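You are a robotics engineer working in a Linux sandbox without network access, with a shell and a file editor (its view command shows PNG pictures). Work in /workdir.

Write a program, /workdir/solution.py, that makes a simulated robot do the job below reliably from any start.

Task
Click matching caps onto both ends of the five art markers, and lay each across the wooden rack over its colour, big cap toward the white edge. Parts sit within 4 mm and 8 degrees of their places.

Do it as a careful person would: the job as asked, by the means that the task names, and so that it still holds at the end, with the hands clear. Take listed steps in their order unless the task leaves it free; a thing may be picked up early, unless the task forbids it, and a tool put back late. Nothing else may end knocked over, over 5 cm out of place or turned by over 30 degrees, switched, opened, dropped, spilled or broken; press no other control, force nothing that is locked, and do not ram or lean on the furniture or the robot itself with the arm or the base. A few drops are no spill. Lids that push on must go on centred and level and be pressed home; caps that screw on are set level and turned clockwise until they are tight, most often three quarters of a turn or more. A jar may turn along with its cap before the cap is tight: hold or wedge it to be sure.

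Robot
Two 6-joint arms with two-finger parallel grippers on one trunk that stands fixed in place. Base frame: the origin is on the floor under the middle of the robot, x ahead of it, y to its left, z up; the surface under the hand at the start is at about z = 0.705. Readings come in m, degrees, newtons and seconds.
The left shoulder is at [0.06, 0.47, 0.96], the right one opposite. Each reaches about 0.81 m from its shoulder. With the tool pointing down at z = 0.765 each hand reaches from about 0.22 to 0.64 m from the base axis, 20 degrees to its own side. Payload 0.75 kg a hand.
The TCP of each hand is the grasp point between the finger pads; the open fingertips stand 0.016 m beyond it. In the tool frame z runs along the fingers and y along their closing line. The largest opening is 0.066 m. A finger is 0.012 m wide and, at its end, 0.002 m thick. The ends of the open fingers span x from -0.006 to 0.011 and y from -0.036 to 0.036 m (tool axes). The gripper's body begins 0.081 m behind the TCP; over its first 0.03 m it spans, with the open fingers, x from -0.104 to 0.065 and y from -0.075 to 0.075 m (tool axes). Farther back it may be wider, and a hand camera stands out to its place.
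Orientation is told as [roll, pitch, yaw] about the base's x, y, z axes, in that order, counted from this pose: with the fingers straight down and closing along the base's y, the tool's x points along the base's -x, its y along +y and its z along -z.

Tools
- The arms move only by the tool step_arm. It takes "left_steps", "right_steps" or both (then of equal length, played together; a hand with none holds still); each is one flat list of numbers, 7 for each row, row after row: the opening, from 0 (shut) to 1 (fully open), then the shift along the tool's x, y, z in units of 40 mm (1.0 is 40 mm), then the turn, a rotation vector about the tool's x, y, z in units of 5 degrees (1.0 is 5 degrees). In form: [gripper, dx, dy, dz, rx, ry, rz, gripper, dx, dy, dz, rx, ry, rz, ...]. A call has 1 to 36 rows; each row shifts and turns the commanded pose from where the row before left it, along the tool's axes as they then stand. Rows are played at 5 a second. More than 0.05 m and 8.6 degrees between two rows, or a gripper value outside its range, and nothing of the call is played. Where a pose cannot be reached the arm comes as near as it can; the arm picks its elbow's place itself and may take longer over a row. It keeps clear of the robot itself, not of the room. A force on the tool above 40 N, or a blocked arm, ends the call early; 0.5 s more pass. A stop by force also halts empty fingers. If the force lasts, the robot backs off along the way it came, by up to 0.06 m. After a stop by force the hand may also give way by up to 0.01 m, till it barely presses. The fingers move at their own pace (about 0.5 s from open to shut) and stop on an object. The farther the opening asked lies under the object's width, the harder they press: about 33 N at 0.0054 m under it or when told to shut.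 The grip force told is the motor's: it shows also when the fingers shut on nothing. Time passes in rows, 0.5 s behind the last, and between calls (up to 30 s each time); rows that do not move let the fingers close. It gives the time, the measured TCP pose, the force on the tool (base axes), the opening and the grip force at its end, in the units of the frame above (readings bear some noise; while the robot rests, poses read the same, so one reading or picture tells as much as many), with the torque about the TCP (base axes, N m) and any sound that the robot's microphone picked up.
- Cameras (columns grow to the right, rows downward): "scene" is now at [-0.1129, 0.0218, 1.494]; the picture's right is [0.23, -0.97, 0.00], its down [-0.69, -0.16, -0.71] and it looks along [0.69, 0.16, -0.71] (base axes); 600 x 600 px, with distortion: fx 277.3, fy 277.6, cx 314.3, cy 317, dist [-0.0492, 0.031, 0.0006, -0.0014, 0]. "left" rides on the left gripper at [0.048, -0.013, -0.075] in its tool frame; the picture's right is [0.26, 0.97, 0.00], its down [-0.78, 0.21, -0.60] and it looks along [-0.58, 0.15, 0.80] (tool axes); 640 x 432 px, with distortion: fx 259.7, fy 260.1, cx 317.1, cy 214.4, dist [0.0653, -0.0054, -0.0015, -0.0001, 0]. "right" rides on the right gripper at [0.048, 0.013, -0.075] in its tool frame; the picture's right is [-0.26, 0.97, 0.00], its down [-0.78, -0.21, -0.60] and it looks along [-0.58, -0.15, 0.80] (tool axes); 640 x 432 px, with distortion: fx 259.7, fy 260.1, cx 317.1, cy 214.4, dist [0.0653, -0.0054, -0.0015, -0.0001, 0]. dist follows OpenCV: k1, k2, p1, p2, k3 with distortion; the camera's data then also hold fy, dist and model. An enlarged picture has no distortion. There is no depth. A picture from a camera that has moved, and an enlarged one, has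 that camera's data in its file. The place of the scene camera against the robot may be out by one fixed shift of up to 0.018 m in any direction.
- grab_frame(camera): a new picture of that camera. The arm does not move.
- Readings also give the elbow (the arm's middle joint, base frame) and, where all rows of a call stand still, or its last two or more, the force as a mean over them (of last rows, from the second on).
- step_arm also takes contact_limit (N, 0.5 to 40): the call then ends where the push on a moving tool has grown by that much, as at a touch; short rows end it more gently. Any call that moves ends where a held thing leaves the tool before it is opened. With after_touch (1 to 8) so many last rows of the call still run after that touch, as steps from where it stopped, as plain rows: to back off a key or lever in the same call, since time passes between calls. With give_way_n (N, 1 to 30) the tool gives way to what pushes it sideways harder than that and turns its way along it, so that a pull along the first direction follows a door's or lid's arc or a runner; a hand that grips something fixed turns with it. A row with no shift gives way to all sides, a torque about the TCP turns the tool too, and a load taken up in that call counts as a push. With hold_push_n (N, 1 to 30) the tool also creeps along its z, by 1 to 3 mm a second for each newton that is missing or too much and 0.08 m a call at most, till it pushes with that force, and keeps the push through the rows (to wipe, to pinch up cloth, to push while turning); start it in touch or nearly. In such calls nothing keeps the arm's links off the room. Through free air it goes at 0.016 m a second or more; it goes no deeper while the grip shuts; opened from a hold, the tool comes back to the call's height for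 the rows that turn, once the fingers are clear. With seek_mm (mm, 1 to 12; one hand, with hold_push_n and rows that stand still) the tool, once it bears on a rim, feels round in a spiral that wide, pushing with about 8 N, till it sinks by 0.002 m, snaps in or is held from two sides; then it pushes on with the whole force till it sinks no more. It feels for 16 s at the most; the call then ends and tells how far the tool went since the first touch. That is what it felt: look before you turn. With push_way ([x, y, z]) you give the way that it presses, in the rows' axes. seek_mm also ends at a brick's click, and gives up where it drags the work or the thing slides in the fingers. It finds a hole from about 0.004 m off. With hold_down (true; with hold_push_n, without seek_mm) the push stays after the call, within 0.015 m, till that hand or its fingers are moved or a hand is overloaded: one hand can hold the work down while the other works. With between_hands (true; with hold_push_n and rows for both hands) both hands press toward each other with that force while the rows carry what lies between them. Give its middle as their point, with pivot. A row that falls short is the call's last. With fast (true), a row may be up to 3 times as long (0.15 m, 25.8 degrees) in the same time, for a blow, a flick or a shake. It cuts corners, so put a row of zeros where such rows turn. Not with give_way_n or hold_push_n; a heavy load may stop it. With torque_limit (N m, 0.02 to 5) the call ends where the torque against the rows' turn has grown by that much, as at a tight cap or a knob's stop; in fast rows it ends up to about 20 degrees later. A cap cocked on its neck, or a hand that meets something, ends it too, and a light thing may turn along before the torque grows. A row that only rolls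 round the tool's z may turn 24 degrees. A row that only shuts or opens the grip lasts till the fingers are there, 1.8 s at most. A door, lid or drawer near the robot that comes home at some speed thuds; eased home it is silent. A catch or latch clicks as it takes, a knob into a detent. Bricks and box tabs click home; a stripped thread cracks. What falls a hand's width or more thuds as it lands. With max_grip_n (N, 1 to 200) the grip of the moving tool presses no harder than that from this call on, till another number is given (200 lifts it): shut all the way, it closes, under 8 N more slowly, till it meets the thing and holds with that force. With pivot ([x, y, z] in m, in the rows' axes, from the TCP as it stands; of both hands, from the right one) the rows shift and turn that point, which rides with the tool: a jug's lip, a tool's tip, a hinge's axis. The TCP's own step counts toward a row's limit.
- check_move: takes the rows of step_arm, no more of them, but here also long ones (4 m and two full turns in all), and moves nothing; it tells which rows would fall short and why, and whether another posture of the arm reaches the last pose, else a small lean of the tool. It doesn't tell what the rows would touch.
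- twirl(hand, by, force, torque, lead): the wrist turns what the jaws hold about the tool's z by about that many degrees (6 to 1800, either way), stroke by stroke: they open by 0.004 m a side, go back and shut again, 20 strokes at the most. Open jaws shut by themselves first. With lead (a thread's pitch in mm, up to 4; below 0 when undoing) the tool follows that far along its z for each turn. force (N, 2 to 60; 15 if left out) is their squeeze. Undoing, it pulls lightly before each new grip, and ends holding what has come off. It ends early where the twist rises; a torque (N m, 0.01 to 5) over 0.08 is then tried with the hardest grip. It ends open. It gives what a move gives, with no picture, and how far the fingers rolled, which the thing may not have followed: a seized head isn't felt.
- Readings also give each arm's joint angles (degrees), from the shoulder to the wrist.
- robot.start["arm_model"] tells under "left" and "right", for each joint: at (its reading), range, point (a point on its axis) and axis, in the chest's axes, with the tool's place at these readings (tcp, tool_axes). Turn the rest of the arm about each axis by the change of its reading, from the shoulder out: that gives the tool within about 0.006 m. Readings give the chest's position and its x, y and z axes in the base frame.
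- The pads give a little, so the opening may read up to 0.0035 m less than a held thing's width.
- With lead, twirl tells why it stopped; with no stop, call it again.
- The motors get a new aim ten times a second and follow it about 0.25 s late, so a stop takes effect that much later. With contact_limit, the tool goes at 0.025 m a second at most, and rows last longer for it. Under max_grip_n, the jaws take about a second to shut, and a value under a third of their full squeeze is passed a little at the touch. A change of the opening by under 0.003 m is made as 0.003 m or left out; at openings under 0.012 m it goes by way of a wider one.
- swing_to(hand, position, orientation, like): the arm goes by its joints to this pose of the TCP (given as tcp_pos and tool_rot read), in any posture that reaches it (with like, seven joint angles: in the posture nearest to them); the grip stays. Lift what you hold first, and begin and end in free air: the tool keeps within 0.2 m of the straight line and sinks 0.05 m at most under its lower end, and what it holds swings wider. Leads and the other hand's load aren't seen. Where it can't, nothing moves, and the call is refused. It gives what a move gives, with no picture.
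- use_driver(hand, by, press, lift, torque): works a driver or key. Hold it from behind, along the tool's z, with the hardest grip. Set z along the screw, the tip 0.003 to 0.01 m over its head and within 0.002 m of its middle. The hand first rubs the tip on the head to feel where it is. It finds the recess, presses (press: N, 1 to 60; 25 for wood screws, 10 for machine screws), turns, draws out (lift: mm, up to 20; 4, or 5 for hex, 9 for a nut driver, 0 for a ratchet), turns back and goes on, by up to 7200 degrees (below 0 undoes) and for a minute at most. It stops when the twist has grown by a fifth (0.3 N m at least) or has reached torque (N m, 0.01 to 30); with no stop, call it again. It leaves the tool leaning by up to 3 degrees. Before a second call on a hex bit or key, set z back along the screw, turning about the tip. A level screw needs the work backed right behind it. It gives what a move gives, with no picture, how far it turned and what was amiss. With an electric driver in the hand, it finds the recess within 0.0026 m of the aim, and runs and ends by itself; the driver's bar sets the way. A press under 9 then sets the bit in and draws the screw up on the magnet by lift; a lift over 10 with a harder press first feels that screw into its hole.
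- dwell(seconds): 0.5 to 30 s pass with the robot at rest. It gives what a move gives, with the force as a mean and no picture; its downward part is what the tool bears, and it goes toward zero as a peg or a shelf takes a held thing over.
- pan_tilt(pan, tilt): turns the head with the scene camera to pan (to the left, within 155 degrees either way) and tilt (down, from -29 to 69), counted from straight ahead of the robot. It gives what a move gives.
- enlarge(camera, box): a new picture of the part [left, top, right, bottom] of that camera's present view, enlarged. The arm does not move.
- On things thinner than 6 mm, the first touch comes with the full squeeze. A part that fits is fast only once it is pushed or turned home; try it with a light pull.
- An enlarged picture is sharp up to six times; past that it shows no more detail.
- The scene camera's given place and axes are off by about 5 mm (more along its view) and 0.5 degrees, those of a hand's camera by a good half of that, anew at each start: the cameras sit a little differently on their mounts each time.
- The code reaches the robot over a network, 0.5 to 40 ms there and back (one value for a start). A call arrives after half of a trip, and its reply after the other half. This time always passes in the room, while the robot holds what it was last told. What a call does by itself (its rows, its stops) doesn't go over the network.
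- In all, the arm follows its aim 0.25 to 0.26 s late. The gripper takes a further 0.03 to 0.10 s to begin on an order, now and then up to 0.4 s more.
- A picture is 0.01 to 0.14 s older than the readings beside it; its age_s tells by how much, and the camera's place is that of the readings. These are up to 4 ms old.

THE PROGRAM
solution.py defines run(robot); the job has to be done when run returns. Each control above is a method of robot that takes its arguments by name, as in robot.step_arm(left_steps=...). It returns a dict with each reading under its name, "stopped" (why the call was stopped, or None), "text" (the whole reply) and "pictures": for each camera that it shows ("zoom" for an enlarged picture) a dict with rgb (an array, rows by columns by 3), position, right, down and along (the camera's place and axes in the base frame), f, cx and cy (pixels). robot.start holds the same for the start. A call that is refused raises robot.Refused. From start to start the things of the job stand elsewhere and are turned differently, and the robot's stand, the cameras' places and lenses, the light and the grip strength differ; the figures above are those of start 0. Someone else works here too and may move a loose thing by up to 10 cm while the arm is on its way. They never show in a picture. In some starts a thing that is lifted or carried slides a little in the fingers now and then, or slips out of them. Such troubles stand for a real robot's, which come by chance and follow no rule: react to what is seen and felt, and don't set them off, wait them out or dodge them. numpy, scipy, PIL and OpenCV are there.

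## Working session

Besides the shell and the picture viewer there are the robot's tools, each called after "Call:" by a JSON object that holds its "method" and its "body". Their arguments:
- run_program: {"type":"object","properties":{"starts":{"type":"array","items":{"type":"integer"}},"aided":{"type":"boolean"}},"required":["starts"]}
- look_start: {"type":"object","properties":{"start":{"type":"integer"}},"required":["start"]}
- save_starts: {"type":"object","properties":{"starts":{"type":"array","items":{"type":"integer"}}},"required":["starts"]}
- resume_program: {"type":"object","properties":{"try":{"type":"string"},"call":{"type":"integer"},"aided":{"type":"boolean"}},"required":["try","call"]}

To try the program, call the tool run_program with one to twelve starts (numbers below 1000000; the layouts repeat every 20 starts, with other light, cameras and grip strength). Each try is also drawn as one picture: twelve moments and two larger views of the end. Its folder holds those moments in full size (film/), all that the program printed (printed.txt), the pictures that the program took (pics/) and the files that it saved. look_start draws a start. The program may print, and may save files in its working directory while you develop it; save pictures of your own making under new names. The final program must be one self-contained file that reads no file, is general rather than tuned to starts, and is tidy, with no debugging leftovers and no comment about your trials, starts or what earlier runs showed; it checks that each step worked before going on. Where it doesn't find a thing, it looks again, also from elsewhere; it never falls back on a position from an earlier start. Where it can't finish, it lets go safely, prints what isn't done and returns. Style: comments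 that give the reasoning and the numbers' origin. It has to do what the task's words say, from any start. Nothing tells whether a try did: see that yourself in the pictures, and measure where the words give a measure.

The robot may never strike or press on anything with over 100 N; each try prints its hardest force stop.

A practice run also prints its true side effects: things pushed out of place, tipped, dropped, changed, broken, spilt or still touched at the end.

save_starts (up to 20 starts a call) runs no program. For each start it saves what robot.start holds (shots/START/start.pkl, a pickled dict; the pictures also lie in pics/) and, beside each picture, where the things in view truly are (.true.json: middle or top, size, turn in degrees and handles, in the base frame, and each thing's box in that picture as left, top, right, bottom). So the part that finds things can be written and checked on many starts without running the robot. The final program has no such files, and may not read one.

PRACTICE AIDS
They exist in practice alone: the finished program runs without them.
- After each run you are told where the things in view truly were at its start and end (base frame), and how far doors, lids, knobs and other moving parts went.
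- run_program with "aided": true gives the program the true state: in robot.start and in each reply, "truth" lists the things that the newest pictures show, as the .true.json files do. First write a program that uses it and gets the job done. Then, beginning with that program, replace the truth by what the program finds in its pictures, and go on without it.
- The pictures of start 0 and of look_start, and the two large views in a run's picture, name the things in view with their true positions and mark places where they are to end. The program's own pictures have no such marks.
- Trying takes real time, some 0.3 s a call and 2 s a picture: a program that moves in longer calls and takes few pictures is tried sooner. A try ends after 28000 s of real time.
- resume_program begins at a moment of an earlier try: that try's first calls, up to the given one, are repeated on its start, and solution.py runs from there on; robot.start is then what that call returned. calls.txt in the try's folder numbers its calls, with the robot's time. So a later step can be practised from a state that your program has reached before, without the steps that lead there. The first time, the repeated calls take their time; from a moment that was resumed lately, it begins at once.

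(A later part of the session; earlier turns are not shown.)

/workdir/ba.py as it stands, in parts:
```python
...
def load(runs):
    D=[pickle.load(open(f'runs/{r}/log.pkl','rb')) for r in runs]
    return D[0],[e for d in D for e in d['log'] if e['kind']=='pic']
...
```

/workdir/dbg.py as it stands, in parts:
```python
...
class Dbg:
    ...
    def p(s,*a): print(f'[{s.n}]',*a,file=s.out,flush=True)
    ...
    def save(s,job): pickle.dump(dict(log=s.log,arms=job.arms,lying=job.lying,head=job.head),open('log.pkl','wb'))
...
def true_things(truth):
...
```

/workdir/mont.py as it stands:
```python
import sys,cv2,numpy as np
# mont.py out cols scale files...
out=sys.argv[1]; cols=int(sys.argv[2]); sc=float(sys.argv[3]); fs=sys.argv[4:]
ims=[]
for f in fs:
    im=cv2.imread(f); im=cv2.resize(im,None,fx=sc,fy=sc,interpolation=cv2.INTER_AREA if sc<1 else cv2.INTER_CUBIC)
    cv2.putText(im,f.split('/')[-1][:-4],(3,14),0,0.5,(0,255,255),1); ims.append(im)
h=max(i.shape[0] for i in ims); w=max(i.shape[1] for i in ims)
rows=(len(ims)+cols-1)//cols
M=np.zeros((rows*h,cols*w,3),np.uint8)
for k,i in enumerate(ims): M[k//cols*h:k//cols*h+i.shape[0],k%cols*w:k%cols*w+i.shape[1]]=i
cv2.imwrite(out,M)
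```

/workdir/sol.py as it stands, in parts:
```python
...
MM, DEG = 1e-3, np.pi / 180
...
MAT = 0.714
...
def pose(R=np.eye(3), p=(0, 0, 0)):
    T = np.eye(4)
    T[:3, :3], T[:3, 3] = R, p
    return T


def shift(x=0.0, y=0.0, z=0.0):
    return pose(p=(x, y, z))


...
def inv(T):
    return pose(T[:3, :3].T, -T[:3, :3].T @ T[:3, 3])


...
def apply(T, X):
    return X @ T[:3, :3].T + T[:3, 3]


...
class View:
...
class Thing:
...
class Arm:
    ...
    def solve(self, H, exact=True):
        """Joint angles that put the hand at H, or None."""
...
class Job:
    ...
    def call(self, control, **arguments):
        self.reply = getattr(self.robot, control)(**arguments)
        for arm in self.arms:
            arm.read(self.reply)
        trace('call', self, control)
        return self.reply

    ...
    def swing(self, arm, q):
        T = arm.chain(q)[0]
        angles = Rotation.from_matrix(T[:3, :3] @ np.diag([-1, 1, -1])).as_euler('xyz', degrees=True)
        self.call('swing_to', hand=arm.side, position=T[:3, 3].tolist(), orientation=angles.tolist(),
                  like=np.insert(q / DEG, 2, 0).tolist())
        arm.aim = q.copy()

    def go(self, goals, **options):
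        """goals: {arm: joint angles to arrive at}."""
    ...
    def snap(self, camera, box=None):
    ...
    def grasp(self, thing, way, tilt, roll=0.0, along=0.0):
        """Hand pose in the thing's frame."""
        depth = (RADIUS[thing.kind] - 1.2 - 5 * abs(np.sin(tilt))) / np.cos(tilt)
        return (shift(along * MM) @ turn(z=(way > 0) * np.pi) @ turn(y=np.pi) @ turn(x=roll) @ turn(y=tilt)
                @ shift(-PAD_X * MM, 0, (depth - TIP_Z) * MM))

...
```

```bash
cd /workdir && cat dev.py vis.py reach.py; ls shots/0 shots/0/pics; cat shots/0/pics/*scene*.true.json | head -c 5000
```

```text
import numpy as np, pickle, cv2
from scipy.spatial.transform import Rotation as Rot
R0=np.diag([-1.,1.,-1.])
def rotv(v): return Rot.from_rotvec(v).as_matrix()
def logr(R): return Rot.from_matrix(R).as_rotvec()
def pose(R,p):
    T=np.eye(4); T[:3,:3]=R; T[:3,3]=p; return T
def inv(T): return pose(T[:3,:3].T,-T[:3,:3].T@T[:3,3])
def rpy(r): return Rot.from_euler('xyz',r,degrees=True).as_matrix()@R0
def read_pose(r,s): return pose(rpy(r[s+'_tool_rot']),r[s+'_tcp_pos'])
def down(yaw,tilt=0):
    return rpy([0,0,yaw])@rotv([0,np.radians(tilt),0])
J=[0,1,3,4,5,6]
class Kin:
    def __init__(s,start,side):
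        m=start['arm_model'][side]; c=np.array(start['chest position'])
        s.q0=np.radians(np.array(m['at'])[J]); s.pt=np.array(m['point'])[J]+c
        s.ax=np.array(m['axis'])[J]; s.ax/=np.linalg.norm(s.ax,axis=1)[:,None]
        u,_,vt=np.linalg.svd(np.array(m['tool_axes']).T)
        s.T0=pose(u@vt,np.array(m['tcp'])+c); s.rng=np.radians(np.array(m['range'])[J])
    def fk(s,q,jac=False):
        T=np.eye(4); A=[];P=[]
        for a,p,d in zip(s.ax,s.pt,q-s.q0):
            A.append(T[:3,:3]@a); P.append(T[:3,:3]@p+T[:3,3])
            R=rotv(a*d); T=T@pose(R,p-R@p)
        T=T@s.T0
        if not jac: return T
        A=np.array(A); return T,np.vstack([np.cross(A,T[:3,3]-np.array(P)).T,A.T])
    def ik(s,T,q):
        q=np.array(q,float)
        for i in range(60):
            F,Jm=s.fk(q,True); e=np.r_[T[:3,3]-F[:3,3],logr(T[:3,:3]@F[:3,:3].T)]
            if np.abs(e).max()<1e-6: break
            d=np.linalg.solve(Jm.T@Jm+1e-6*np.eye(6),Jm.T@e); q+=d*min(1,0.3/np.abs(d).max())
        return q
class Bot:
    def __init__(s,robot):
        s.robot=robot; s.r=robot.start; s.log=[]
        s.cmd={k:read_pose(s.r,k) for k in('left','right')}; s.grip={'left':1.,'right':1.}
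        s.kin={k:Kin(s.r,k) for k in s.cmd} if 'arm_model' in s.r else None
    def q(s,k): return np.radians(np.array(s.r[k+'_joint angles'])[J])
    def T(s,k): return read_pose(s.r,k)
    def go(s,left=None,right=None,gl=None,gr=None,step=0.03,ang=7,still=0,**kw):
        tg={'left':left,'right':right}; g={'left':gl,'right':gr}
        act=[k for k in tg if tg[k] is not None or g[k] is not None]; n=1
        for k in act:
            if tg[k] is None: tg[k]=s.cmd[k]
            if g[k] is not None: s.grip[k]=g[k]
            n=max(n,int(np.ceil(np.linalg.norm(tg[k][:3,3]-s.cmd[k][:3,3])/step)),int(np.ceil(np.degrees(np.linalg.norm(logr(s.cmd[k][:3,:3].T@tg[k][:3,:3])))/ang)))
        rows={}
        for k in act:
            A=s.cmd[k]; w=logr(A[:3,:3].T@tg[k][:3,:3]); L=[]; P=A
            for i in range(1,n+1):
                B=pose(A[:3,:3]@rotv(w*i/n),A[:3,3]+(tg[k][:3,3]-A[:3,3])*i/n); D=inv(P)@B; P=B
                L.append([s.grip[k],*(D[:3,3]/0.04),*(np.degrees(logr(D[:3,:3]))/5)])
            L+=[[s.grip[k],0,0,0,0,0,0]]*still
            rows[k]=L; s.cmd[k]=tg[k].copy()
        for i in range(0,n+still,36):
            s.r=s.robot.step_arm(**{k+'_steps':[float(x) for r in rows[k][i:i+36] for x in r] for k in act},**kw)
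            if s.r['stopped']: print('STOP',s.r['stopped'])
        s.note('go'); return s.r
    def note(s,kind,**kw):
        s.log.append(dict(kind=kind,r={k:v for k,v in s.r.items() if k!='pictures'},cmd={k:v.copy() for k,v in s.cmd.items()},**kw))
    def snap(s,cam,box=None):
        r=s.robot.grab_frame(camera=cam) if box is None else s.robot.enlarge(camera=cam,box=[int(x) for x in box])
        p=list(r['pictures'].values())[0]; s.note('pic',pic=p,cam=cam,truth=r.get('truth')); return p
    def save(s): pickle.dump(dict(start=s.robot.start,log=s.log),open('log.pkl','wb'))
from dev import *
from scipy.ndimage import gaussian_filter1d
HUES={'red':2,'yellow':45,'green':138,'blue':222,'purple':274}
def apply(T,X): return X@T[:3,:3].T+T[:3,3]
def twist(x): return pose(rotv(x[3:6]),x[:3])
class View:
    def __init__(s,pic,white=None):
        rgb=pic['rgb']; s.f,s.c=pic['f'],np.array([pic['cx'],pic['cy']])
        if 'dist' in pic:
            K=np.array([[s.f,0,s.c[0]],[0,pic['fy'],s.c[1]],[0,0,1]]); N=K.copy(); N[1,1]=s.f
            rgb=cv2.remap(rgb,*cv2.initUndistortRectifyMap(K,pic['dist'],None,N,rgb.shape[1::-1],cv2.CV_32FC1),cv2.INTER_CUBIC)
        u,_,vt=np.linalg.svd(np.c_[pic['right'],pic['down'],pic['along']]); s.T=pose(u@vt,pic['position'])
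        s.raw=rgb; im=rgb.astype(np.float32); v=im.max(2)
        grey=im[(v>45)&(v<240)&(v-im.min(2)<0.3*v)]
        s.white=np.median(grey,0) if white is None else white
        s.im=cv2.GaussianBlur(im/s.white.astype(np.float32),(0,0),0.7); s.luma=s.im.mean(2)
        s.chroma=s.im.max(2)-s.im.min(2); s.hue=cv2.cvtColor(s.im,cv2.COLOR_RGB2HSV)[...,0]; s.maps={'luma':s.luma}
    def map(s,k):
        if k not in s.maps:
            off=np.abs((s.hue-HUES[k]+180)%360-180); lim=13 if k in('red','yellow') else 24
            s.maps[k]=(s.chroma*np.clip((lim+6-off)/8,0,1)).astype(np.float32)
        return s.maps[k]
    def px(s,X): return X[...,:2]/X[...,2:]*s.f+s.c
    def ray(s,uv): 
        d=np.concatenate([(np.asarray(uv)-s.c)/s.f,np.ones(np.shape(uv)[:-1]+(1,))],-1); return d/np.linalg.norm(d,axis=-1,keepdims=True)
def sample(img,uv):
    uv=uv.astype(np.float32); return cv2.remap(img,uv[...,0],uv[...,1],cv2.INTER_LINEAR,borderMode=cv2.BORDER_REPLICATE)
# lathe profiles: (x0,r0,x1,r1,paint) mm
PROF={'big':[(-17.7,7.93,17.7,7.93,'c')],'small':[(-14.5,6.7,14.5,6.7,'c')],
 'marker':[(-68,.6,-62.5,1.3,'c'),(-62.5,2.2,-53,5,'g'),(-53,5,-45.3,5,'g'),(-45.3,7.5,-43,7.5,'w'),(-43.1,7.4,-31.4,7.4,'c'),(-31.4,7.5,31.4,7.5,'w'),(31.4,7.4,43.1,7.4,'c'),(43,7.5,45.3,7.5,'w'),(45.3,6,57,6,'g'),(57,6,67,3.6,'g'),(67,3,76,1.6,'c')]}
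def lathe_edges(prof,eye,step=1.5):
    """rows: point(3), tangent(3), inward(3), kind ; eye in object frame (m)"""
    e=eye*1000; rho=np.hypot(e[1],e[2]); a0=np.arctan2(e[2],e[1]); out=[]
    def add(x,r,a,tan,inw,kind):
        x,r,a=np.broadcast_arrays(x,r,a); P=np.c_[x,r*np.cos(a),r*np.sin(a)]
        out.append(np.c_[P/1000,np.broadcast_to(tan,P.shape),np.broadcast_to(inw,P.shape),np.full(len(P),kind)])
    for i,(x0,r0,x1,r1,paint) in enumerate(prof):
        k=(r1-r0)/(x1-x0); c=(r0+k*(e[0]-x0))/rho
        if abs(c)>0.95: continue
        half=np.arccos(c); x=np.arange(x0+1,x1-0.9,step*(2 if paint=='w' else 1))
        for a in (a0+half,a0-half):
            if len(x): add(x,r0+k*(x-x0),a,[1,k*np.cos(a),k*np.sin(a)],[0,-np.cos(a),-np.sin(a)],{'c':0,'w':1,'g':2}[paint])
        if paint!='c' or r0<5: continue
        for x,r,sg,nb in ((x0,r0,1,i-1),(x1,r1,-1,i+1)):
            free=not 0<=nb<len(prof)
            a=a0+(np.arange(half+.2,2*np.pi-half-.19,step/r) if free and (e[0]-x)*sg<0 else np.arange(-half+.25,half-.24,step/r))
            add(x,r,a,np.c_[0*a,-np.sin(a),np.cos(a)],[sg,0,0],0)
    return np.vstack(out)
def find_edges(v,T,E,colour,reach):
    """T object in camera. returns kept points, pixel found, normals, weights"""
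    X=apply(T,E[:,:3]); ok=X[:,2]>0.02; E,X=E[ok],X[ok]; p=v.px(X)
    t=v.px(X+E[:,3:6]@T[:3,:3].T*1e-4)-p; t/=np.linalg.norm(t,axis=1,keepdims=True)+1e-12
    n=np.c_[-t[:,1],t[:,0]]; n*=np.sign(np.sum(n*(v.px(X+E[:,6:9]@T[:3,:3].T*1e-4)-p),1))[:,None]
    h,w=v.luma.shape; ok=(p>3).all(1)&(p<[w-4,h-4]).all(1); E,p,t,n=E[ok],p[ok],t[ok],n[ok]
    if not len(E): return E[:,:3],p,n,np.zeros(0),0
    d=np.arange(-reach-4,reach+4.01,0.5); uv=p[:,None]+d[None,:,None]*n[:,None]
    L=sum(sample(v.luma,uv+k*t[:,None]) for k in(-1,0,1))/3; C=sum(sample(v.map(colour),uv+k*t[:,None]) for k in(-1,0,1))/3
    kind=E[:,9:10]; F=np.where(kind==0,C,np.where(kind==1,L,-L)); G=gaussian_filter1d(F,1.5,axis=1,order=1)*2
    peak=(G>=np.roll(G,1,1))&(G>np.roll(G,-1,1))&(np.abs(d)<=reach)
    i=np.argmax(G*peak*np.exp(-0.5*(d/reach)**2),1); r=np.arange(len(E)); i=np.clip(i,7,len(d)-8)
    a,b,c=G[r,i-1],G[r,i],G[r,i+1]; off=d[i]+0.25*(a-c)/np.minimum(a-2*b+c,-1e-6)
    rise=F[r,i+5]-F[r,i-5]; q=p+off[:,None]*n
    ok=peak[r,i]&(rise>0.15)&(np.minimum(L[r,i-7],L[r,i+7])>0.28)&(q>3).all(1)&(q<[w-4,h-4]).all(1)
    ok&=np.where(kind[:,0]==0,C[r,i-6]<0.5*C[r,i+6],np.maximum(C[r,i-5],C[r,i+5])<0.3)
    return E[ok,:3],q[ok],n[ok],np.where(kind[ok,0]==0,1,0.6),len(E)
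def fit(items,place,x,sigma,reaches,noise=0.4):
    """items: (view, edges(eye), colour); place(x)-> list of object-in-camera poses."""
    x=np.array(x,float); x0=x.copy(); sigma=np.asarray(sigma,float)
    for reach in reaches:
        found=[find_edges(v,T,ed(inv(T)[:3,3]),col,reach) for (v,ed,col),T in zip(items,place(x))]
        def res(x): return np.concatenate([np.sum((it[0].px(apply(T,f[0]))-f[1])*f[2],1) for it,T,f in zip(items,place(x),found)])
        w0=np.concatenate([f[3] for f in found]); r=res(x)
        Jm=np.array([(res(x+1e-6*e)-r)/1e-6 for e in np.eye(len(x))]).T; dx=np.zeros(len(x))
        for sc in np.geomspace(max(reach/2,1),max(reach/8,0.6),6):
            w=w0/(1+((r+Jm@dx)/sc)**2)**2/(noise*3*sc)**2
            H=Jm.T@(Jm*w[:,None])+np.diag(sigma**-2.); dx=-np.linalg.solve(H,Jm.T@(w*r)+(x-x0)/sigma**2)
        x+=dx
    r=res(x); good=np.split(np.abs(r)<1.0,np.cumsum([len(f[0]) for f in found])[:-1])
    return x,dict(cov=np.linalg.inv(H),hits=[int(g.sum()) for g in good],tried=[f[4] for f in found],rms=np.sqrt(np.mean(r[np.abs(r)<1.5]**2)) if len(r) else 9,found=found)
def lathe(kind): return lambda eye: lathe_edges(PROF[kind],eye)
def lying(c,yaw,z=None): return pose(rotv([0,0,yaw]),[c[0],c[1],c[2] if z is None else z])
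def draw(v,items,Ts,info=None,s=2):
    im=cv2.resize(v.raw[...,::-1],None,fx=s,fy=s,interpolation=cv2.INTER_CUBIC).copy()
    for k,((vv,ed,col),T) in enumerate(zip(items,Ts)):
        if vv is not v: continue
        X=apply(T,ed(inv(T)[:3,3])[:,:3])
        for p in v.px(X[X[:,2]>0.02]):
            if np.abs(p).max()<5000: cv2.circle(im,tuple(np.round((p+.5)*s-.5).astype(int)),1,(255,255,0),-1)
        if info:
            for p in info['found'][k][1]: cv2.circle(im,tuple(np.round((p+.5)*s-.5).astype(int)),1,(0,0,255) if col!='red' else (0,255,255),-1)
    return im
from dev import *
import json
SLOT={'red':64,'yellow':32,'green':0,'blue':-32,'purple':-64}
def need(p,yaw,side,roll=0,lim=0.59):
    S=np.array([0.06,0.47 if side=='left' else -0.47,0.96]); a=np.array([np.cos(yaw),np.sin(yaw),0]); n=np.cross([0,0,1],a)
    for t in range(0,61,5):
        for s in(1,-1):
            for r in (roll,-roll):
                up=np.sin(np.radians(s*t))*a+np.cos(np.radians(t))*(np.cos(np.radians(r))*np.array([0,0,1])+np.sin(np.radians(r))*n)
                if np.linalg.norm(p+0.21*up-S)<lim: return s*t
    return 99
for st in range(20):
    th={t['name']:t for t in json.load(open(f'shots/{st}/pics/000_scene.true.json'))['things']}
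    o=[]
    for kind,side in(('%s art marker','left'),('big %s art marker cap','right'),('small %s art marker cap','right')):
        L=[]
        for c in SLOT:
            t=th.get(kind%c)
            if t: 
                a=[need(np.array(t['centre']),np.radians(t['yaw']),side,r) for r in(0,15)]
                if a[0]: L.append(a)
        o.append(L)
    t=th['wooden marker rack']; y=np.radians(t['yaw']); R=rotv([0,0,y]); L=[]
    for c in SLOT:
        p=np.array(t['centre'])+R@[-0.007,SLOT[c]/1000,0.012]
        L.append('/'.join(str(need(p,y,s,r)) for s in('left','right') for r in(0,20)))
    print(st,o,t['centre'][:2],t['yaw'],L)
shots/0:
pics
start.pkl

shots/0/pics:
000_left.json
000_left.png
000_left.true.json
000_right.json
000_right.png
000_right.true.json
000_scene.json
000_scene.png
000_scene.true.json
{"time_s": 0.0, "things": [{"name": "wooden marker rack", "centre": [0.455, 0.094, 0.726], "size": [0.094, 0.168, 0.023], "yaw": 7.0, "tilt": 0, "foot_top_z": [0.714, 0.737], "box": [306, 347, 357, 374]}, {"name": "red art marker", "centre": [0.472, 0.295, 0.721], "size": [0.015, 0.015, 0.12], "yaw": 92.0, "tilt": 90, "foot_top_z": [0.714, 0.729], "box": [260, 340, 293, 350]}, {"name": "yellow art marker", "centre": [0.381, 0.29, 0.721], "size": [0.015, 0.015, 0.12], "yaw": 101.0, "tilt": 90, "foot_top_z": [0.714, 0.729], "box": [252, 363, 288, 370]}, {"name": "green art marker", "centre": [0.32, 0.275, 0.721], "size": [0.015, 0.015, 0.12], "yaw": 93.0, "tilt": 90, "foot_top_z": [0.714, 0.729], "box": [249, 377, 286, 388]}, {"name": "blue art marker", "centre": [0.529, 0.28, 0.721], "size": [0.015, 0.015, 0.12], "yaw": 99.0, "tilt": 90, "foot_top_z": [0.714, 0.729], "box": [269, 331, 299, 338]}, {"name": "purple art marker", "centre": [0.427, 0.27, 0.721],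 "size": [0.015, 0.015, 0.12], "yaw": 97.0, "tilt": 90, "foot_top_z": [0.714, 0.729], "box": [262, 352, 297, 361]}, {"name": "big red art marker cap", "centre": [0.42, -0.083, 0.722], "size": [0.016, 0.016, 0.036], "yaw": 101.0, "tilt": 90, "foot_top_z": [0.714, 0.73], "box": [378, 374, 390, 381]}, {"name": "small red art marker cap", "centre": [0.36, -0.191, 0.721], "size": [0.014, 0.014, 0.03], "yaw": 105.0, "tilt": 90, "foot_top_z": [0.714, 0.728], "box": [413, 398, 424, 404]}, {"name": "big yellow art marker cap", "centre": [0.314, -0.088, 0.722], "size": [0.016, 0.016, 0.036], "yaw": 90.0, "tilt": 90, "foot_top_z": [0.714, 0.73], "box": [377, 403, 391, 412]}, {"name": "small yellow art marker cap", "centre": [0.518, -0.195, 0.721], "size": [0.014, 0.014, 0.03], "yaw": 82.0, "tilt": 90, "foot_top_z": [0.714, 0.728], "box": [414, 356, 424, 363]}, {"name": "big green art marker cap", "centre": [0.523, -0.088, 0.722], "size": [0.016, 0.016, 0.036], "yaw": 105.0, "tilt": 90, "foot_top_z": [0.714, 0.73], "box": [381, 350, 393, 355]}, {"name": "small green art marker cap", "centre": [0.417, -0.2, 0.721], "size": [0.014, 0.014, 0.03], "yaw": 86.0, "tilt": 90, "foot_top_z": [0.714, 0.728], "box": [416, 382, 427, 388]}, {"name": "big blue art marker cap", "centre": [0.372, -0.102, 0.722], "size": [0.016, 0.016, 0.036], "yaw": 111.0, "tilt": 90, "foot_top_z": [0.714, 0.73], "box": [383, 389, 396, 395]}, {"name": "small blue art marker cap", "centre": [0.463, -0.185, 0.721], "size": [0.014, 0.014, 0.03], "yaw": 100.0, "tilt": 90, "foot_top_z": [0.714, 0.728], "box": [411, 370, 421, 375]}, {"name": "big purple art marker cap", "centre": [0.465, -0.098, 0.722], "size": [0.016, 0.016, 0.036], "yaw": 86.0, "tilt": 90, "foot_top_z": [0.714, 0.73], "box": [383, 363, 395, 371]}, {"name":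 "small purple art marker cap", "centre": [0.316, -0.197, 0.721], "size": [0.014, 0.014, 0.03], "yaw": 90.0, "tilt": 90, "foot_top_z": [0.714, 0.728], "box": [416, 411, 428, 418]}]}
```

View /workdir/start0/pics/000_scene.png

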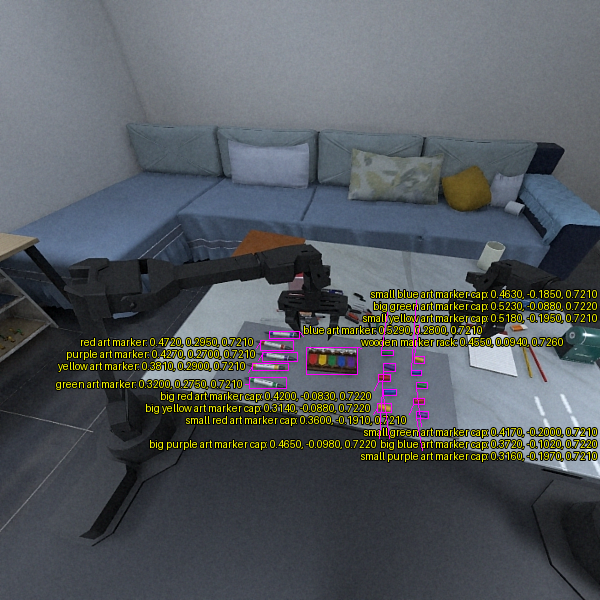

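```bash
cd /workdir && ls runs runs/015_start0 runs/015_start0/pics runs/015_start0/film; cat runs/015_start0/out.txt | cut -c1-330; cat runs/015_start0/calls.txt | cut -c1-150 | head -80
```

```text
runs:
002_start1
003_start0
004_start0
005_start0
005_start4
005_start7
006_start0
007_start0
008_start0
009_start0
010_start0
011_start0
012_start0
013_start0
014_start0
015_start0

runs/015_start0:
calls.txt
ck28.pkl
ck35.pkl
ck42.pkl
ck50.pkl
ck65.pkl
film
film.png
fits
log.pkl
out.txt
pics
printed.txt
solution.py

runs/015_start0/film:
00_0s.png
01_11s.png
02_17s.png
03_22s.png
04_27s.png
05_32s.png
06_47s.png
07_53s.png
08_59s.png
09_64s.png
10_69s.png
11_73s.png

runs/015_start0/pics:
000_left.json
000_left.png
000_right.json
000_right.png
000_scene.json
000_scene.png
004_zoom.json
004_zoom.png
007_left.json
007_left.png
008_right.json
008_right.png
012_left.json
012_left.png
018_left.json
018_left.png
022_right.json
022_right.png
029_right.json
029_right.png
040_left.json
040_left.png
041_right.json
041_right.png
042_zoom.json
042_zoom.png
048_left.json
048_left.png
049_right.json
049_right.png
050_zoom.json
050_zoom.png
057_left.json
057_left.png
058_right.json
058_right.png
059_zoom.json
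059_zoom.png
066_left.json
066_left.png
067_right.json
067_right.png
068_zoom.json
068_zoom.png
074_left.json
074_left.png
075_right.json
075_right.png
076_zoom.json
076_zoom.png
[6] obs left [ 4.48 -0.55 -4.55  4.08  1.16 -2.6 ] sd [0.95 0.48 0.29] hits 798 1098
[7] obs right [ 0.29 -1.08 -0.89  0.95  0.84 -1.58] sd [1.02 0.7  0.52] hits 589 675
[10] obs left [-0.74 -1.34  3.15 -0.44  0.01  0.02] sd [0.69 0.53 0.23] hits 412 672
[12] settle left 1 [-0.52  1.01  0.26] [-0.27 -0.06 -0.1 ]
[15] obs left [ 0.06 -0.36 -0.54  0.03  0.1  -0.02] sd [0.57 0.5  0.29] <red marker> [ 0.65  0.06 -1.33  0.12  0.09] l94/157 hits 522 735
[18] obs right [-0.14  0.82  1.54 -0.06  0.01 -0.19] sd [0.46 0.51 0.28] hits 349 695
[21] settle right 2 [ 1.02  0.21 -0.09] [-0.01 -0.05  0.04]
[24] obs right [ 0.38  0.05  0.24  0.17 -0.05 -0.1 ] sd [0.48 0.49 0.28] <big red cap> [-0.5  -0.01 -0.73  2.35  0.61] r53/75 hits 353 694
[27] x 100.3 lat [ 1.74 -5.54] ang [ 0.15 -0.29]  F [-5.9, 9.4, 6.1] [-12.9, -11.1, 6.0] lagL [ 0.38 -0.22 -0.81 -0.17 -0.21  0.6 ] lagR [ 0.04 -0.63 -0.22  0.49 -0.31 -0.37] []
[28] settle left 1 [ 0.42 -1.24  0.94] [-0.24 -0.71 -0.17]
[28] settle right 0 [-1.77  1.35 -0.38] [-0.03 -0.13 -0.17]
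[28] x 101.9 lat [ 3.62 -1.8 ] ang [ 0.88 -0.26]  F [-5.9, 5.6, 1.1] [-11.6, -11.0, 5.6] lagL [ 0.12 -1.09 -0.63  0.65  0.17 -0.51] lagR [ 0.03 -0.7  -0.02  0.63 -0.36 -0.56] []
[28] CHECKPOINT
[29] x 97.9 lat [0.46 0.44] ang [-0.32 -0.06]  F [-4.9, 7.2, 1.3] [4.8, 3.7, -2.8] lagL [-0.28 -1.01 -0.59  0.47 -0.02 -0.43] lagR [ 0.06 -1.84  0.49  0.92 -0.22 -1.11] []
[30] x 91.0 lat [1.04 0.82] ang [-0.12  0.01]  F [-0.5, -0.8, -0.5] [1.8, 0.0, -2.6] lagL [-0.2  -1.08 -0.16  0.17  0.15  0.11] lagR [-0.01 -1.82  0.03  0.26  0.21 -0.55] []
[31] x 85.7 lat [-0.47 -0.38] ang [ 0.23 -0.05]  F [-1.7, 0.7, -0.2] [2.1, 0.0, -2.1] lagL [-0.23 -1.01 -0.27  0.64  0.13 -0.63] lagR [-0.01 -1.82  0.04  0.72 -0.02 -0.73] []
[32] x 82.8 lat [0.12 0.85] ang [0.16 0.02]  F [-0.6, 0.5, 0.3] [10.0, 7.3, -4.0] lagL [-0.28 -1.05 -0.3   0.44 -0.05 -0.22] lagR [ 0.02 -1.84  0.02  0.62  0.09 -0.49] []
[35] obs left [ 2.21 -0.46  1.16  0.04  0.53 -0.1 ] sd [0.29 0.31 0.39] right [-1.04  0.96 -1.69 -0.39 -0.02  0.3 ] sd [0.27 0.19 0.14] <red marker> [ 0.02  0.07  0.02 -0.22 -0.11] l88/158 r5/41 s113/188 <big red cap> [-0.93  0.21  1.5  -2.82  0.15] r32/76 s21/75 hits 975 2089
[35] x 82.4 lat [2.26 0.72] ang [-0.56 -3.04] gL [3.18 0.12 8.4 ] gR [ 0.12  0.18 10.01] pitch 0.1 0.5
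[35] CHECKPOINT
[36] x 78.7 lat [-3.41  0.08] ang [-0.14 -0.12]  F [3.3, -3.5, -1.3] [3.2, 2.9, -4.4] lagL [ 0.06 -1.01 -0.09  0.14 -0.1  -0.2 ] lagR [-0.24 -1.81 -0.15  0.58  0.42 -0.62] []
[37] x 77.0 lat [-0.52 -1.89] ang [-0.22 -0.2 ]  F [6.3, -5.8, -2.5] [-0.7, -0.7, -2.7] lagL [ 0.06 -1.04 -0.33 -0.15 -0.    0.14] lagR [-0.02 -1.77 -0.67  0.24  0.22 -0.36] []
[38] x 75.9 lat [ 1.19 -1.09] ang [-0.15 -0.13]  F [-0.7, 1.4, 0.0] [9.9, 8.4, -2.9] lagL [-0.03 -1.07 -0.66  0.05  0.09  0.06] lagR [ 0.09 -1.79 -0.04  0.05 -0.02 -0.34] []
[39] x 73.9 lat [-0.4  -0.98] ang [-0.01 -0.28]  F [-1.0, -0.5, -2.2] [4.2, 3.6, -4.2] lagL [-0.32 -1.   -0.9  -0.23  0.28  0.1 ] lagR [ 0.11 -1.8   0.14  0.77  0.05 -0.87] []
[42] obs left [-0.42  0.7  -0.82  0.26  0.16 -0.2 ] sd [0.16 0.18 0.25] right [-0.82 -0.13  0.25 -0.12  0.2   0.18] sd [0.15 0.14 0.16] <red marker> [-0.04  0.01  0.19 -0.32  0.04] l87/158 r24/57 s108/188 <big red cap> [ 0.16 -0.23  0.23 -1.17 -0.52] r29/76 s14/75 hits 992 2203
[42] x 75.0 lat [-1.26  0.19] ang [ 0.49 -1.41] gL [3.15 0.13 8.59] gR [ 0.28 -0.03 10.19] pitch 0.4 1.6
[42] CHECKPOINT
[43] x 67.3 lat [-1.03  1.1 ] ang [-0.    0.23]  F [1.7, -1.4, 1.1] [-5.1, -5.2, -1.7] lagL [-0.12 -1.04 -0.16 -0.03 -0.32 -0.07] lagR [ 0.14 -1.76 -0.15  0.85 -0.   -0.77] []
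[44] x 66.2 lat [0.66 0.47] ang [-0.23  0.15]  F [0.9, -1.5, -0.6] [-8.3, -7.0, -0.6] lagL [-0.18 -0.98 -0.24 -0.18 -0.01  0.49] lagR [ 0.12 -1.75 -0.38  0.46  0.02 -0.69] []
[45] x 64.3 lat [ 0.49 -0.3 ] ang [0.48 0.01]  F [-2.9, 0.7, 0.4] [-1.2, -2.9, -1.9] lagL [-0.21 -1.03 -0.33  0.51  0.02 -0.31] lagR [ 0.2  -1.81 -0.02  0.46 -0.1  -0.37] []
[46] x 61.8 lat [ 0.75 -0.07] ang [0.49 0.01]  F [-6.7, 5.8, 1.5] [3.6, 3.3, -2.5] lagL [-0.3  -1.05 -0.49  0.76 -0.24 -0.52] lagR [ 0.27 -1.74 -0.02  0.29  0.02  0.05] []
[47] x 59.5 lat [0.2  0.42] ang [-0.  -0.2]  F [-6.2, 5.4, 1.8] [-0.1, -1.5, -2.3] lagL [-0.38 -1.02 -0.61  0.1  -0.34 -0.1 ] lagR [ 0.3  -1.75  0.03  0.53  0.08 -0.47] []
[50] obs left [-0.15 -0.01 -0.16  0.06  0.08 -0.  ] sd [0.15 0.17 0.23] right [-0.01  0.12  0.41 -0.    0.04  0.03] sd [0.15 0.15 0.23] <red marker> [-0.03  0.03  0.06 -0.03  0.04] l88/158 r32/83 s99/188 <big red cap> [ 0.66  0.01 -1.1   1.21  0.03] r27/76 s8/75 hits 968 2281
[50] x 59.1 lat [ 0.2  -0.57] ang [-0.1   1.07] gL [3.12 0.17 8.65] gR [ 0.95 -0.02  9.14] pitch 0.4 0.4
[50] CHECKPOINT
[50] [-1.72 -0.29 -0.66  0.33 -0.54  0.  ]
[50] [ 1.77  0.31  0.64 -0.07  0.6   0.  ]
[51] 2
[51] x 57.1 lat [ 0.81 -0.1 ] ang [-0.11  1.34]  F [-7.2, 4.9, 1.8] [9.5, 5.4, -2.2] lagL [-0.67 -1.09 -0.61  0.48 -0.15 -0.11] lagR [ 0.55 -1.73  0.3   0.44  0.22 -0.25] []
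[52] 4
[52] x 45.7 lat [0.18 0.44] ang [-0.59  1.55]  F [-5.7, 2.8, -0.4] [7.2, 3.1, -1.1] lagL [-0.52 -1.11 -0.65  0.39 -0.13 -0.25] lagR [ 0.36 -1.62  0.25  0.5   0.01 -0.55] []
[53] 6
[53] x 45.6 lat [0.13 0.38] ang [-0.66  1.62]  F [-10.2, 3.5, -0.2] [6.1, 0.9, -1.3] lagL [-0.82 -1.16 -0.73  0.75 -0.23 -0.36] lagR [ 0.71 -1.56  0.41  0.51  0.19 -0.66] []
[54] 8
[54] x 45.6 lat [-0.15  1.16] ang [-0.93  1.05]  F [-7.7, 0.7, 0.4] [6.5, 0.7, 0.0] lagL [-1.16 -1.19 -0.89 -0.05 -0.33 -0.11] lagR [ 1.12 -1.52  0.58  0.35  0.32 -0.58] []
[55] 10
[55] x 45.7 lat [-0.1   1.11] ang [-0.79  1.2 ]  F [-7.2, -1.0, 0.8] [12.5, 2.7, -1.2] lagL [-1.49 -1.28 -0.94  0.41 -0.53 -0.32] lagR [ 1.45 -1.44  0.69  0.5   0.46 -0.73] []
[58] obs left [-0.09 -0.17 -0.01  0.01  0.09 -0.05] sd [0.15 0.17 0.23] right [-0.3  -0.07 -0.15 -0.03  0.    0.04] sd [0.15 0.15 0.24] <red marker> [-0.06  0.01  0.1  -0.22 -0.26] l80/158 r32/92 s91/188 <big red cap> [-0.21  0.02  0.05  0.93 -0.18] l13/22 r27/76 s13/75 hits 975 2320
[58] x 46.3 lat [0.02 0.36] ang [-0.5   1.82] gL [3.07 0.18 8.75] gR [0.72 0.01 9.21] pitch 0.7 -0.5
[59] 12
[59] x 46.3 lat [-0.15  0.41] ang [-0.22  2.13]  F [-17.7, 5.4, 1.1] [5.1, -3.9, 0.9] lagL [-1.77 -1.35 -0.92  1.33 -0.86 -0.81] lagR [ 1.75 -1.35  0.82  0.86  0.61 -1.08] []
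[60] 14
[60] x 46.1 lat [-0.16  0.35] ang [-0.42  1.62]  F [-18.3, 4.2, -0.1] [20.5, 5.9, -1.7] lagL [-2.04 -1.41 -1.04  1.12 -0.88 -0.73] lagR [ 2.1  -1.27  0.96  0.68  1.   -0.97] []
[61] 16
[61] x 46.2 lat [-0.    0.65] ang [-0.63  1.4 ]  F [-13.2, 1.0, 1.6] [15.9, 2.0, -1.2] lagL [-2.39 -1.48 -1.17  0.68 -0.95 -0.43] lagR [ 2.49 -1.21  1.1   0.52  1.15 -0.9 ] []
[62] SOUND heard snap
[62] 18
[62] x 45.0 lat [-0.45  0.45] ang [-0.92  1.54]  F [-17.2, 1.8, 0.6] [17.5, 2.1, -0.7] lagL [-2.65 -1.56 -1.3   0.69 -1.04 -0.24] lagR [ 2.86 -1.17  1.12  0.2   1.24 -0.79] ['heard: snap']
[65] obs left [-0.15  0.09 -0.07 -0.03  0.01 -0.11] sd [0.15 0.16 0.22] right [ 0.01 -0.23 -0.14  0.02  0.02  0.01] sd [0.15 0.15 0.24] <red marker> [-0.15  0.02  0.16 -0.8  -0.46] l81/158 r27/93 s97/188 <big red cap> [ 0.31  0.09 -0.31 -0.01 -0.22] l20/24 r24/75 s13/75 hits 962 2326
[65] x 45.0 lat [ 0.09 -0.32] ang [0.11 1.  ] gL [2.94 0.19 8.92] gR [1.03 0.11 8.9 ] pitch 1.5 -0.5
[65] CHECKPOINT
1 2.1 s swing_to
2 3.7 s swing_to
3 4.9 s pan_tilt
4 4.9 s enlarge
5 11.2 s step_arm
6 11.2 s grab_frame
7 11.5 s grab_frame
8 15.2 s step_arm
9 16.5 s step_arm
10 16.6 s grab_frame
11 17.9 s step_arm
12 19.0 s step_arm
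13 20.3 s step_arm
14 22.1 s step_arm
15 22.2 s grab_frame
16 25.9 s step_arm
17 27.2 s step_arm
18 27.2 s grab_frame
19 28.6 s step_arm
20 29.7 s step_arm
21 31.0 s step_arm
22 32.3 s step_arm
23 34.0 s step_arm
24 34.1 s grab_frame
25 35.2 s step_arm
26 41.9 s step_arm
27 44.2 s step_arm
28 45.6 s step_arm
29 47.0 s step_arm
30 48.1 s step_arm
31 49.1 s step_arm
32 50.0 s step_arm
33 50.0 s grab_frame
34 50.1 s grab_frame
35 50.2 s enlarge
36 51.8 s step_arm
37 53.0 s step_arm
38 54.1 s step_arm
39 55.0 s step_arm
40 55.0 s grab_frame
41 55.1 s grab_frame
42 55.2 s enlarge
43 56.9 s step_arm
44 57.8 s step_arm
45 58.7 s step_arm
46 59.9 s step_arm
47 60.8 s step_arm
48 60.8 s grab_frame
49 60.9 s grab_frame
50 61.0 s enlarge
51 62.6 s step_arm
52 63.7 s step_arm
53 64.9 s step_arm
54 66.0 s step_arm
55 67.1 s step_arm
56 67.1 s grab_frame
57 67.2 s grab_frame
58 67.3 s enlarge
59 69.0 s step_arm
60 70.1 s step_arm
61 71.2 s step_arm
62 72.4 s step_arm
63 72.4 s grab_frame
64 72.5 s grab_frame
65 72.6 s enlarge
```

```bash
cd /workdir && python3 mont.py m.png 3 0.8 runs/015_start0/pics/004_zoom.png runs/015_start0/pics/012_left.png runs/015_start0/pics/022_right.png runs/015_start0/pics/048_left.png runs/015_start0/pics/049_right.png runs/015_start0/pics/050_zoom.png
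```

```text
(no output)
```

View /workdir/m.png

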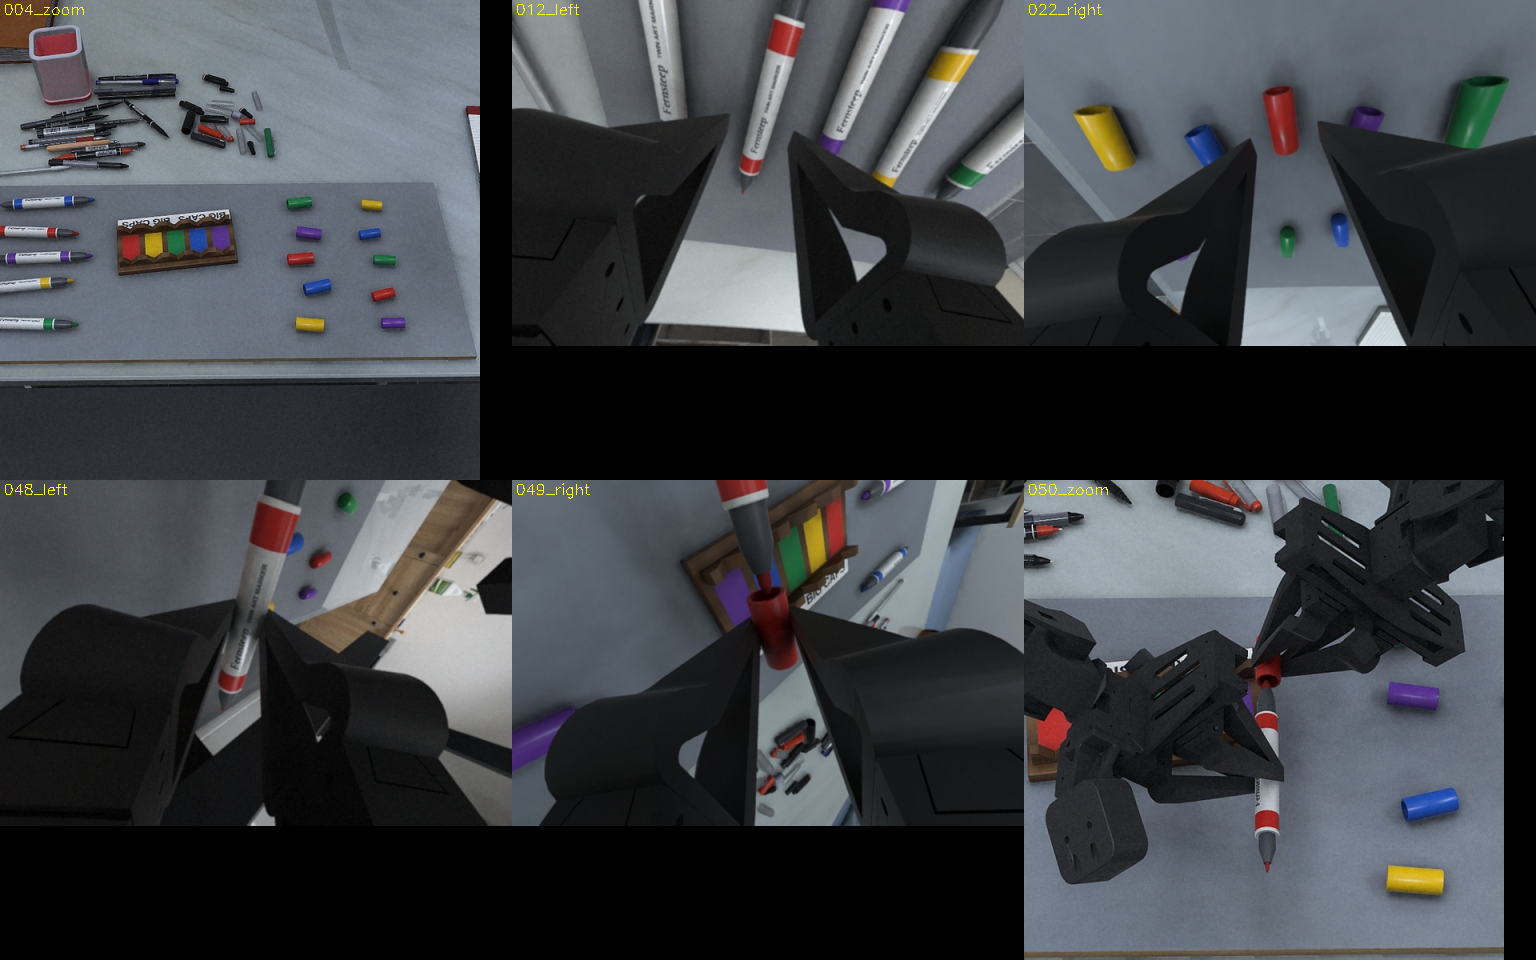

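```bash
cd /workdir && cp solution.py old/exp15.py && cp sol.py old/sol15.py && cat > solution.py <<'EOF'
import sys; sys.path.insert(0,'/workdir')
from dbg import *
def run(robot):
    d=Dbg(draw=False); j=Job(robot); L,R=j.arms
    down=lambda x,y,z:pose(np.diag([-1.,1,-1]),[x,y,z])
    try:
        j.swing(L,L.solve(down(.3,.5,.95))); j.swing(R,R.solve(down(.3,-.5,.95)))
        j.call('pan_tilt',pan=0,tilt=53)
        r=robot.grab_frame(camera='scene'); p=r['pictures']['scene']; j.head=View(p,'scene').pose
        j.lying=true_things(r['truth']); T={(t.kind,t.colour):t for t in j.lying}
        X=apply(inv(j.head),np.array([.44,0,MAT])); u,v=np.round(X[:2]/X[2]*p['f']+[p['cx'],p['cy']]).astype(int)
        for k in range(3): j.snap('scene',[u-180+120*k,v-60,u-60+120*k,v+60])
        def peek(arm,t,ways):
            for roll in (0,10,-10,20,-20,30,-30,40,-40):
                for way in ways:
                    H=t.pose@j.grasp(t,way,TILT,roll*DEG)@shift(z=-.1); q=arm.solve(H)
                    if q is not None and q[2]>25*DEG and abs(q[5])<168*DEG: return q
        mid=lambda kind:sorted([t for t in j.lying if t.kind==kind],key=lambda t:t.pose[0,3])[2]
        TILT=-20*DEG
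        if (j.grasp(mid('big'),1,TILT)@shift(z=-.1))[0,3]<0: TILT=-TILT
        d.p('TILT',TILT/DEG)
        j.go({L:peek(L,mid('marker'),[-1]),R:peek(R,mid('big'),[-1])},rest=1)
        j.snap('left'); j.snap('right')
        q=peek(R,mid('small'),[-1])
        if q is not None: j.go({R:q},rest=1); j.snap('right')
        q=peek(R,mid('small'),[1])
        if q is not None: j.go({R:q},rest=1); j.snap('right')
    finally: d.save(j)
EOF
python3 - <<'EOF'
import pickle,sys
sys.path.insert(0,'/workdir')
from dbg import *
class Rb: pass
r=Rb(); r.start=pickle.load(open('shots/0/start.pkl','rb'))
j=Job(r); t=Thing('big','red',np.eye(4))
for way in (1,-1):
  for tilt in(20,-20): print(way,tilt,(j.grasp(t,way,tilt*DEG)@shift(z=-.1))[:3].round(3).tolist())
print(j.left.points,j.left.axes,j.left.range/DEG,j.left.upper,j.left.fore,j.left.q/DEG)
EOF
```

```text
1 20 [[0.94, -0.0, 0.342, -0.04], [-0.0, -1.0, -0.0, 0.0], [0.342, 0.0, -0.94, 0.103]]
1 -20 [[0.94, -0.0, -0.342, 0.035], [-0.0, -1.0, 0.0, -0.0], [-0.342, 0.0, -0.94, 0.105]]
-1 20 [[-0.94, 0.0, -0.342, 0.04], [0.0, 1.0, 0.0, 0.0], [0.342, 0.0, -0.94, 0.103]]
-1 -20 [[-0.94, 0.0, 0.342, -0.035], [0.0, 1.0, 0.0, 0.0], [-0.342, 0.0, -0.94, 0.105]]
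[[0.06 0.47 0.91]
 [0.06 0.47 0.96]
 [0.15 0.36 1.23]
 [0.27 0.2  1.2 ]
 [0.33 0.13 1.19]
 [0.33 0.13 1.08]] [[ 0.    0.   -1.  ]
 [ 0.78  0.62  0.  ]
 [ 0.78  0.62  0.  ]
 [-0.61  0.78  0.14]
 [ 0.78  0.62 -0.  ]
 [ 0.01 -0.01  1.  ]] [[-175.  175.]
 [-104.   70.]
 [   2.  178.]
 [-175.  175.]
 [-105.  126.]
 [-175.  175.]] 0.3058012916911894 0.300096167919552 [51.65 16.34 81.7   0.11 82.69 51.48]
```

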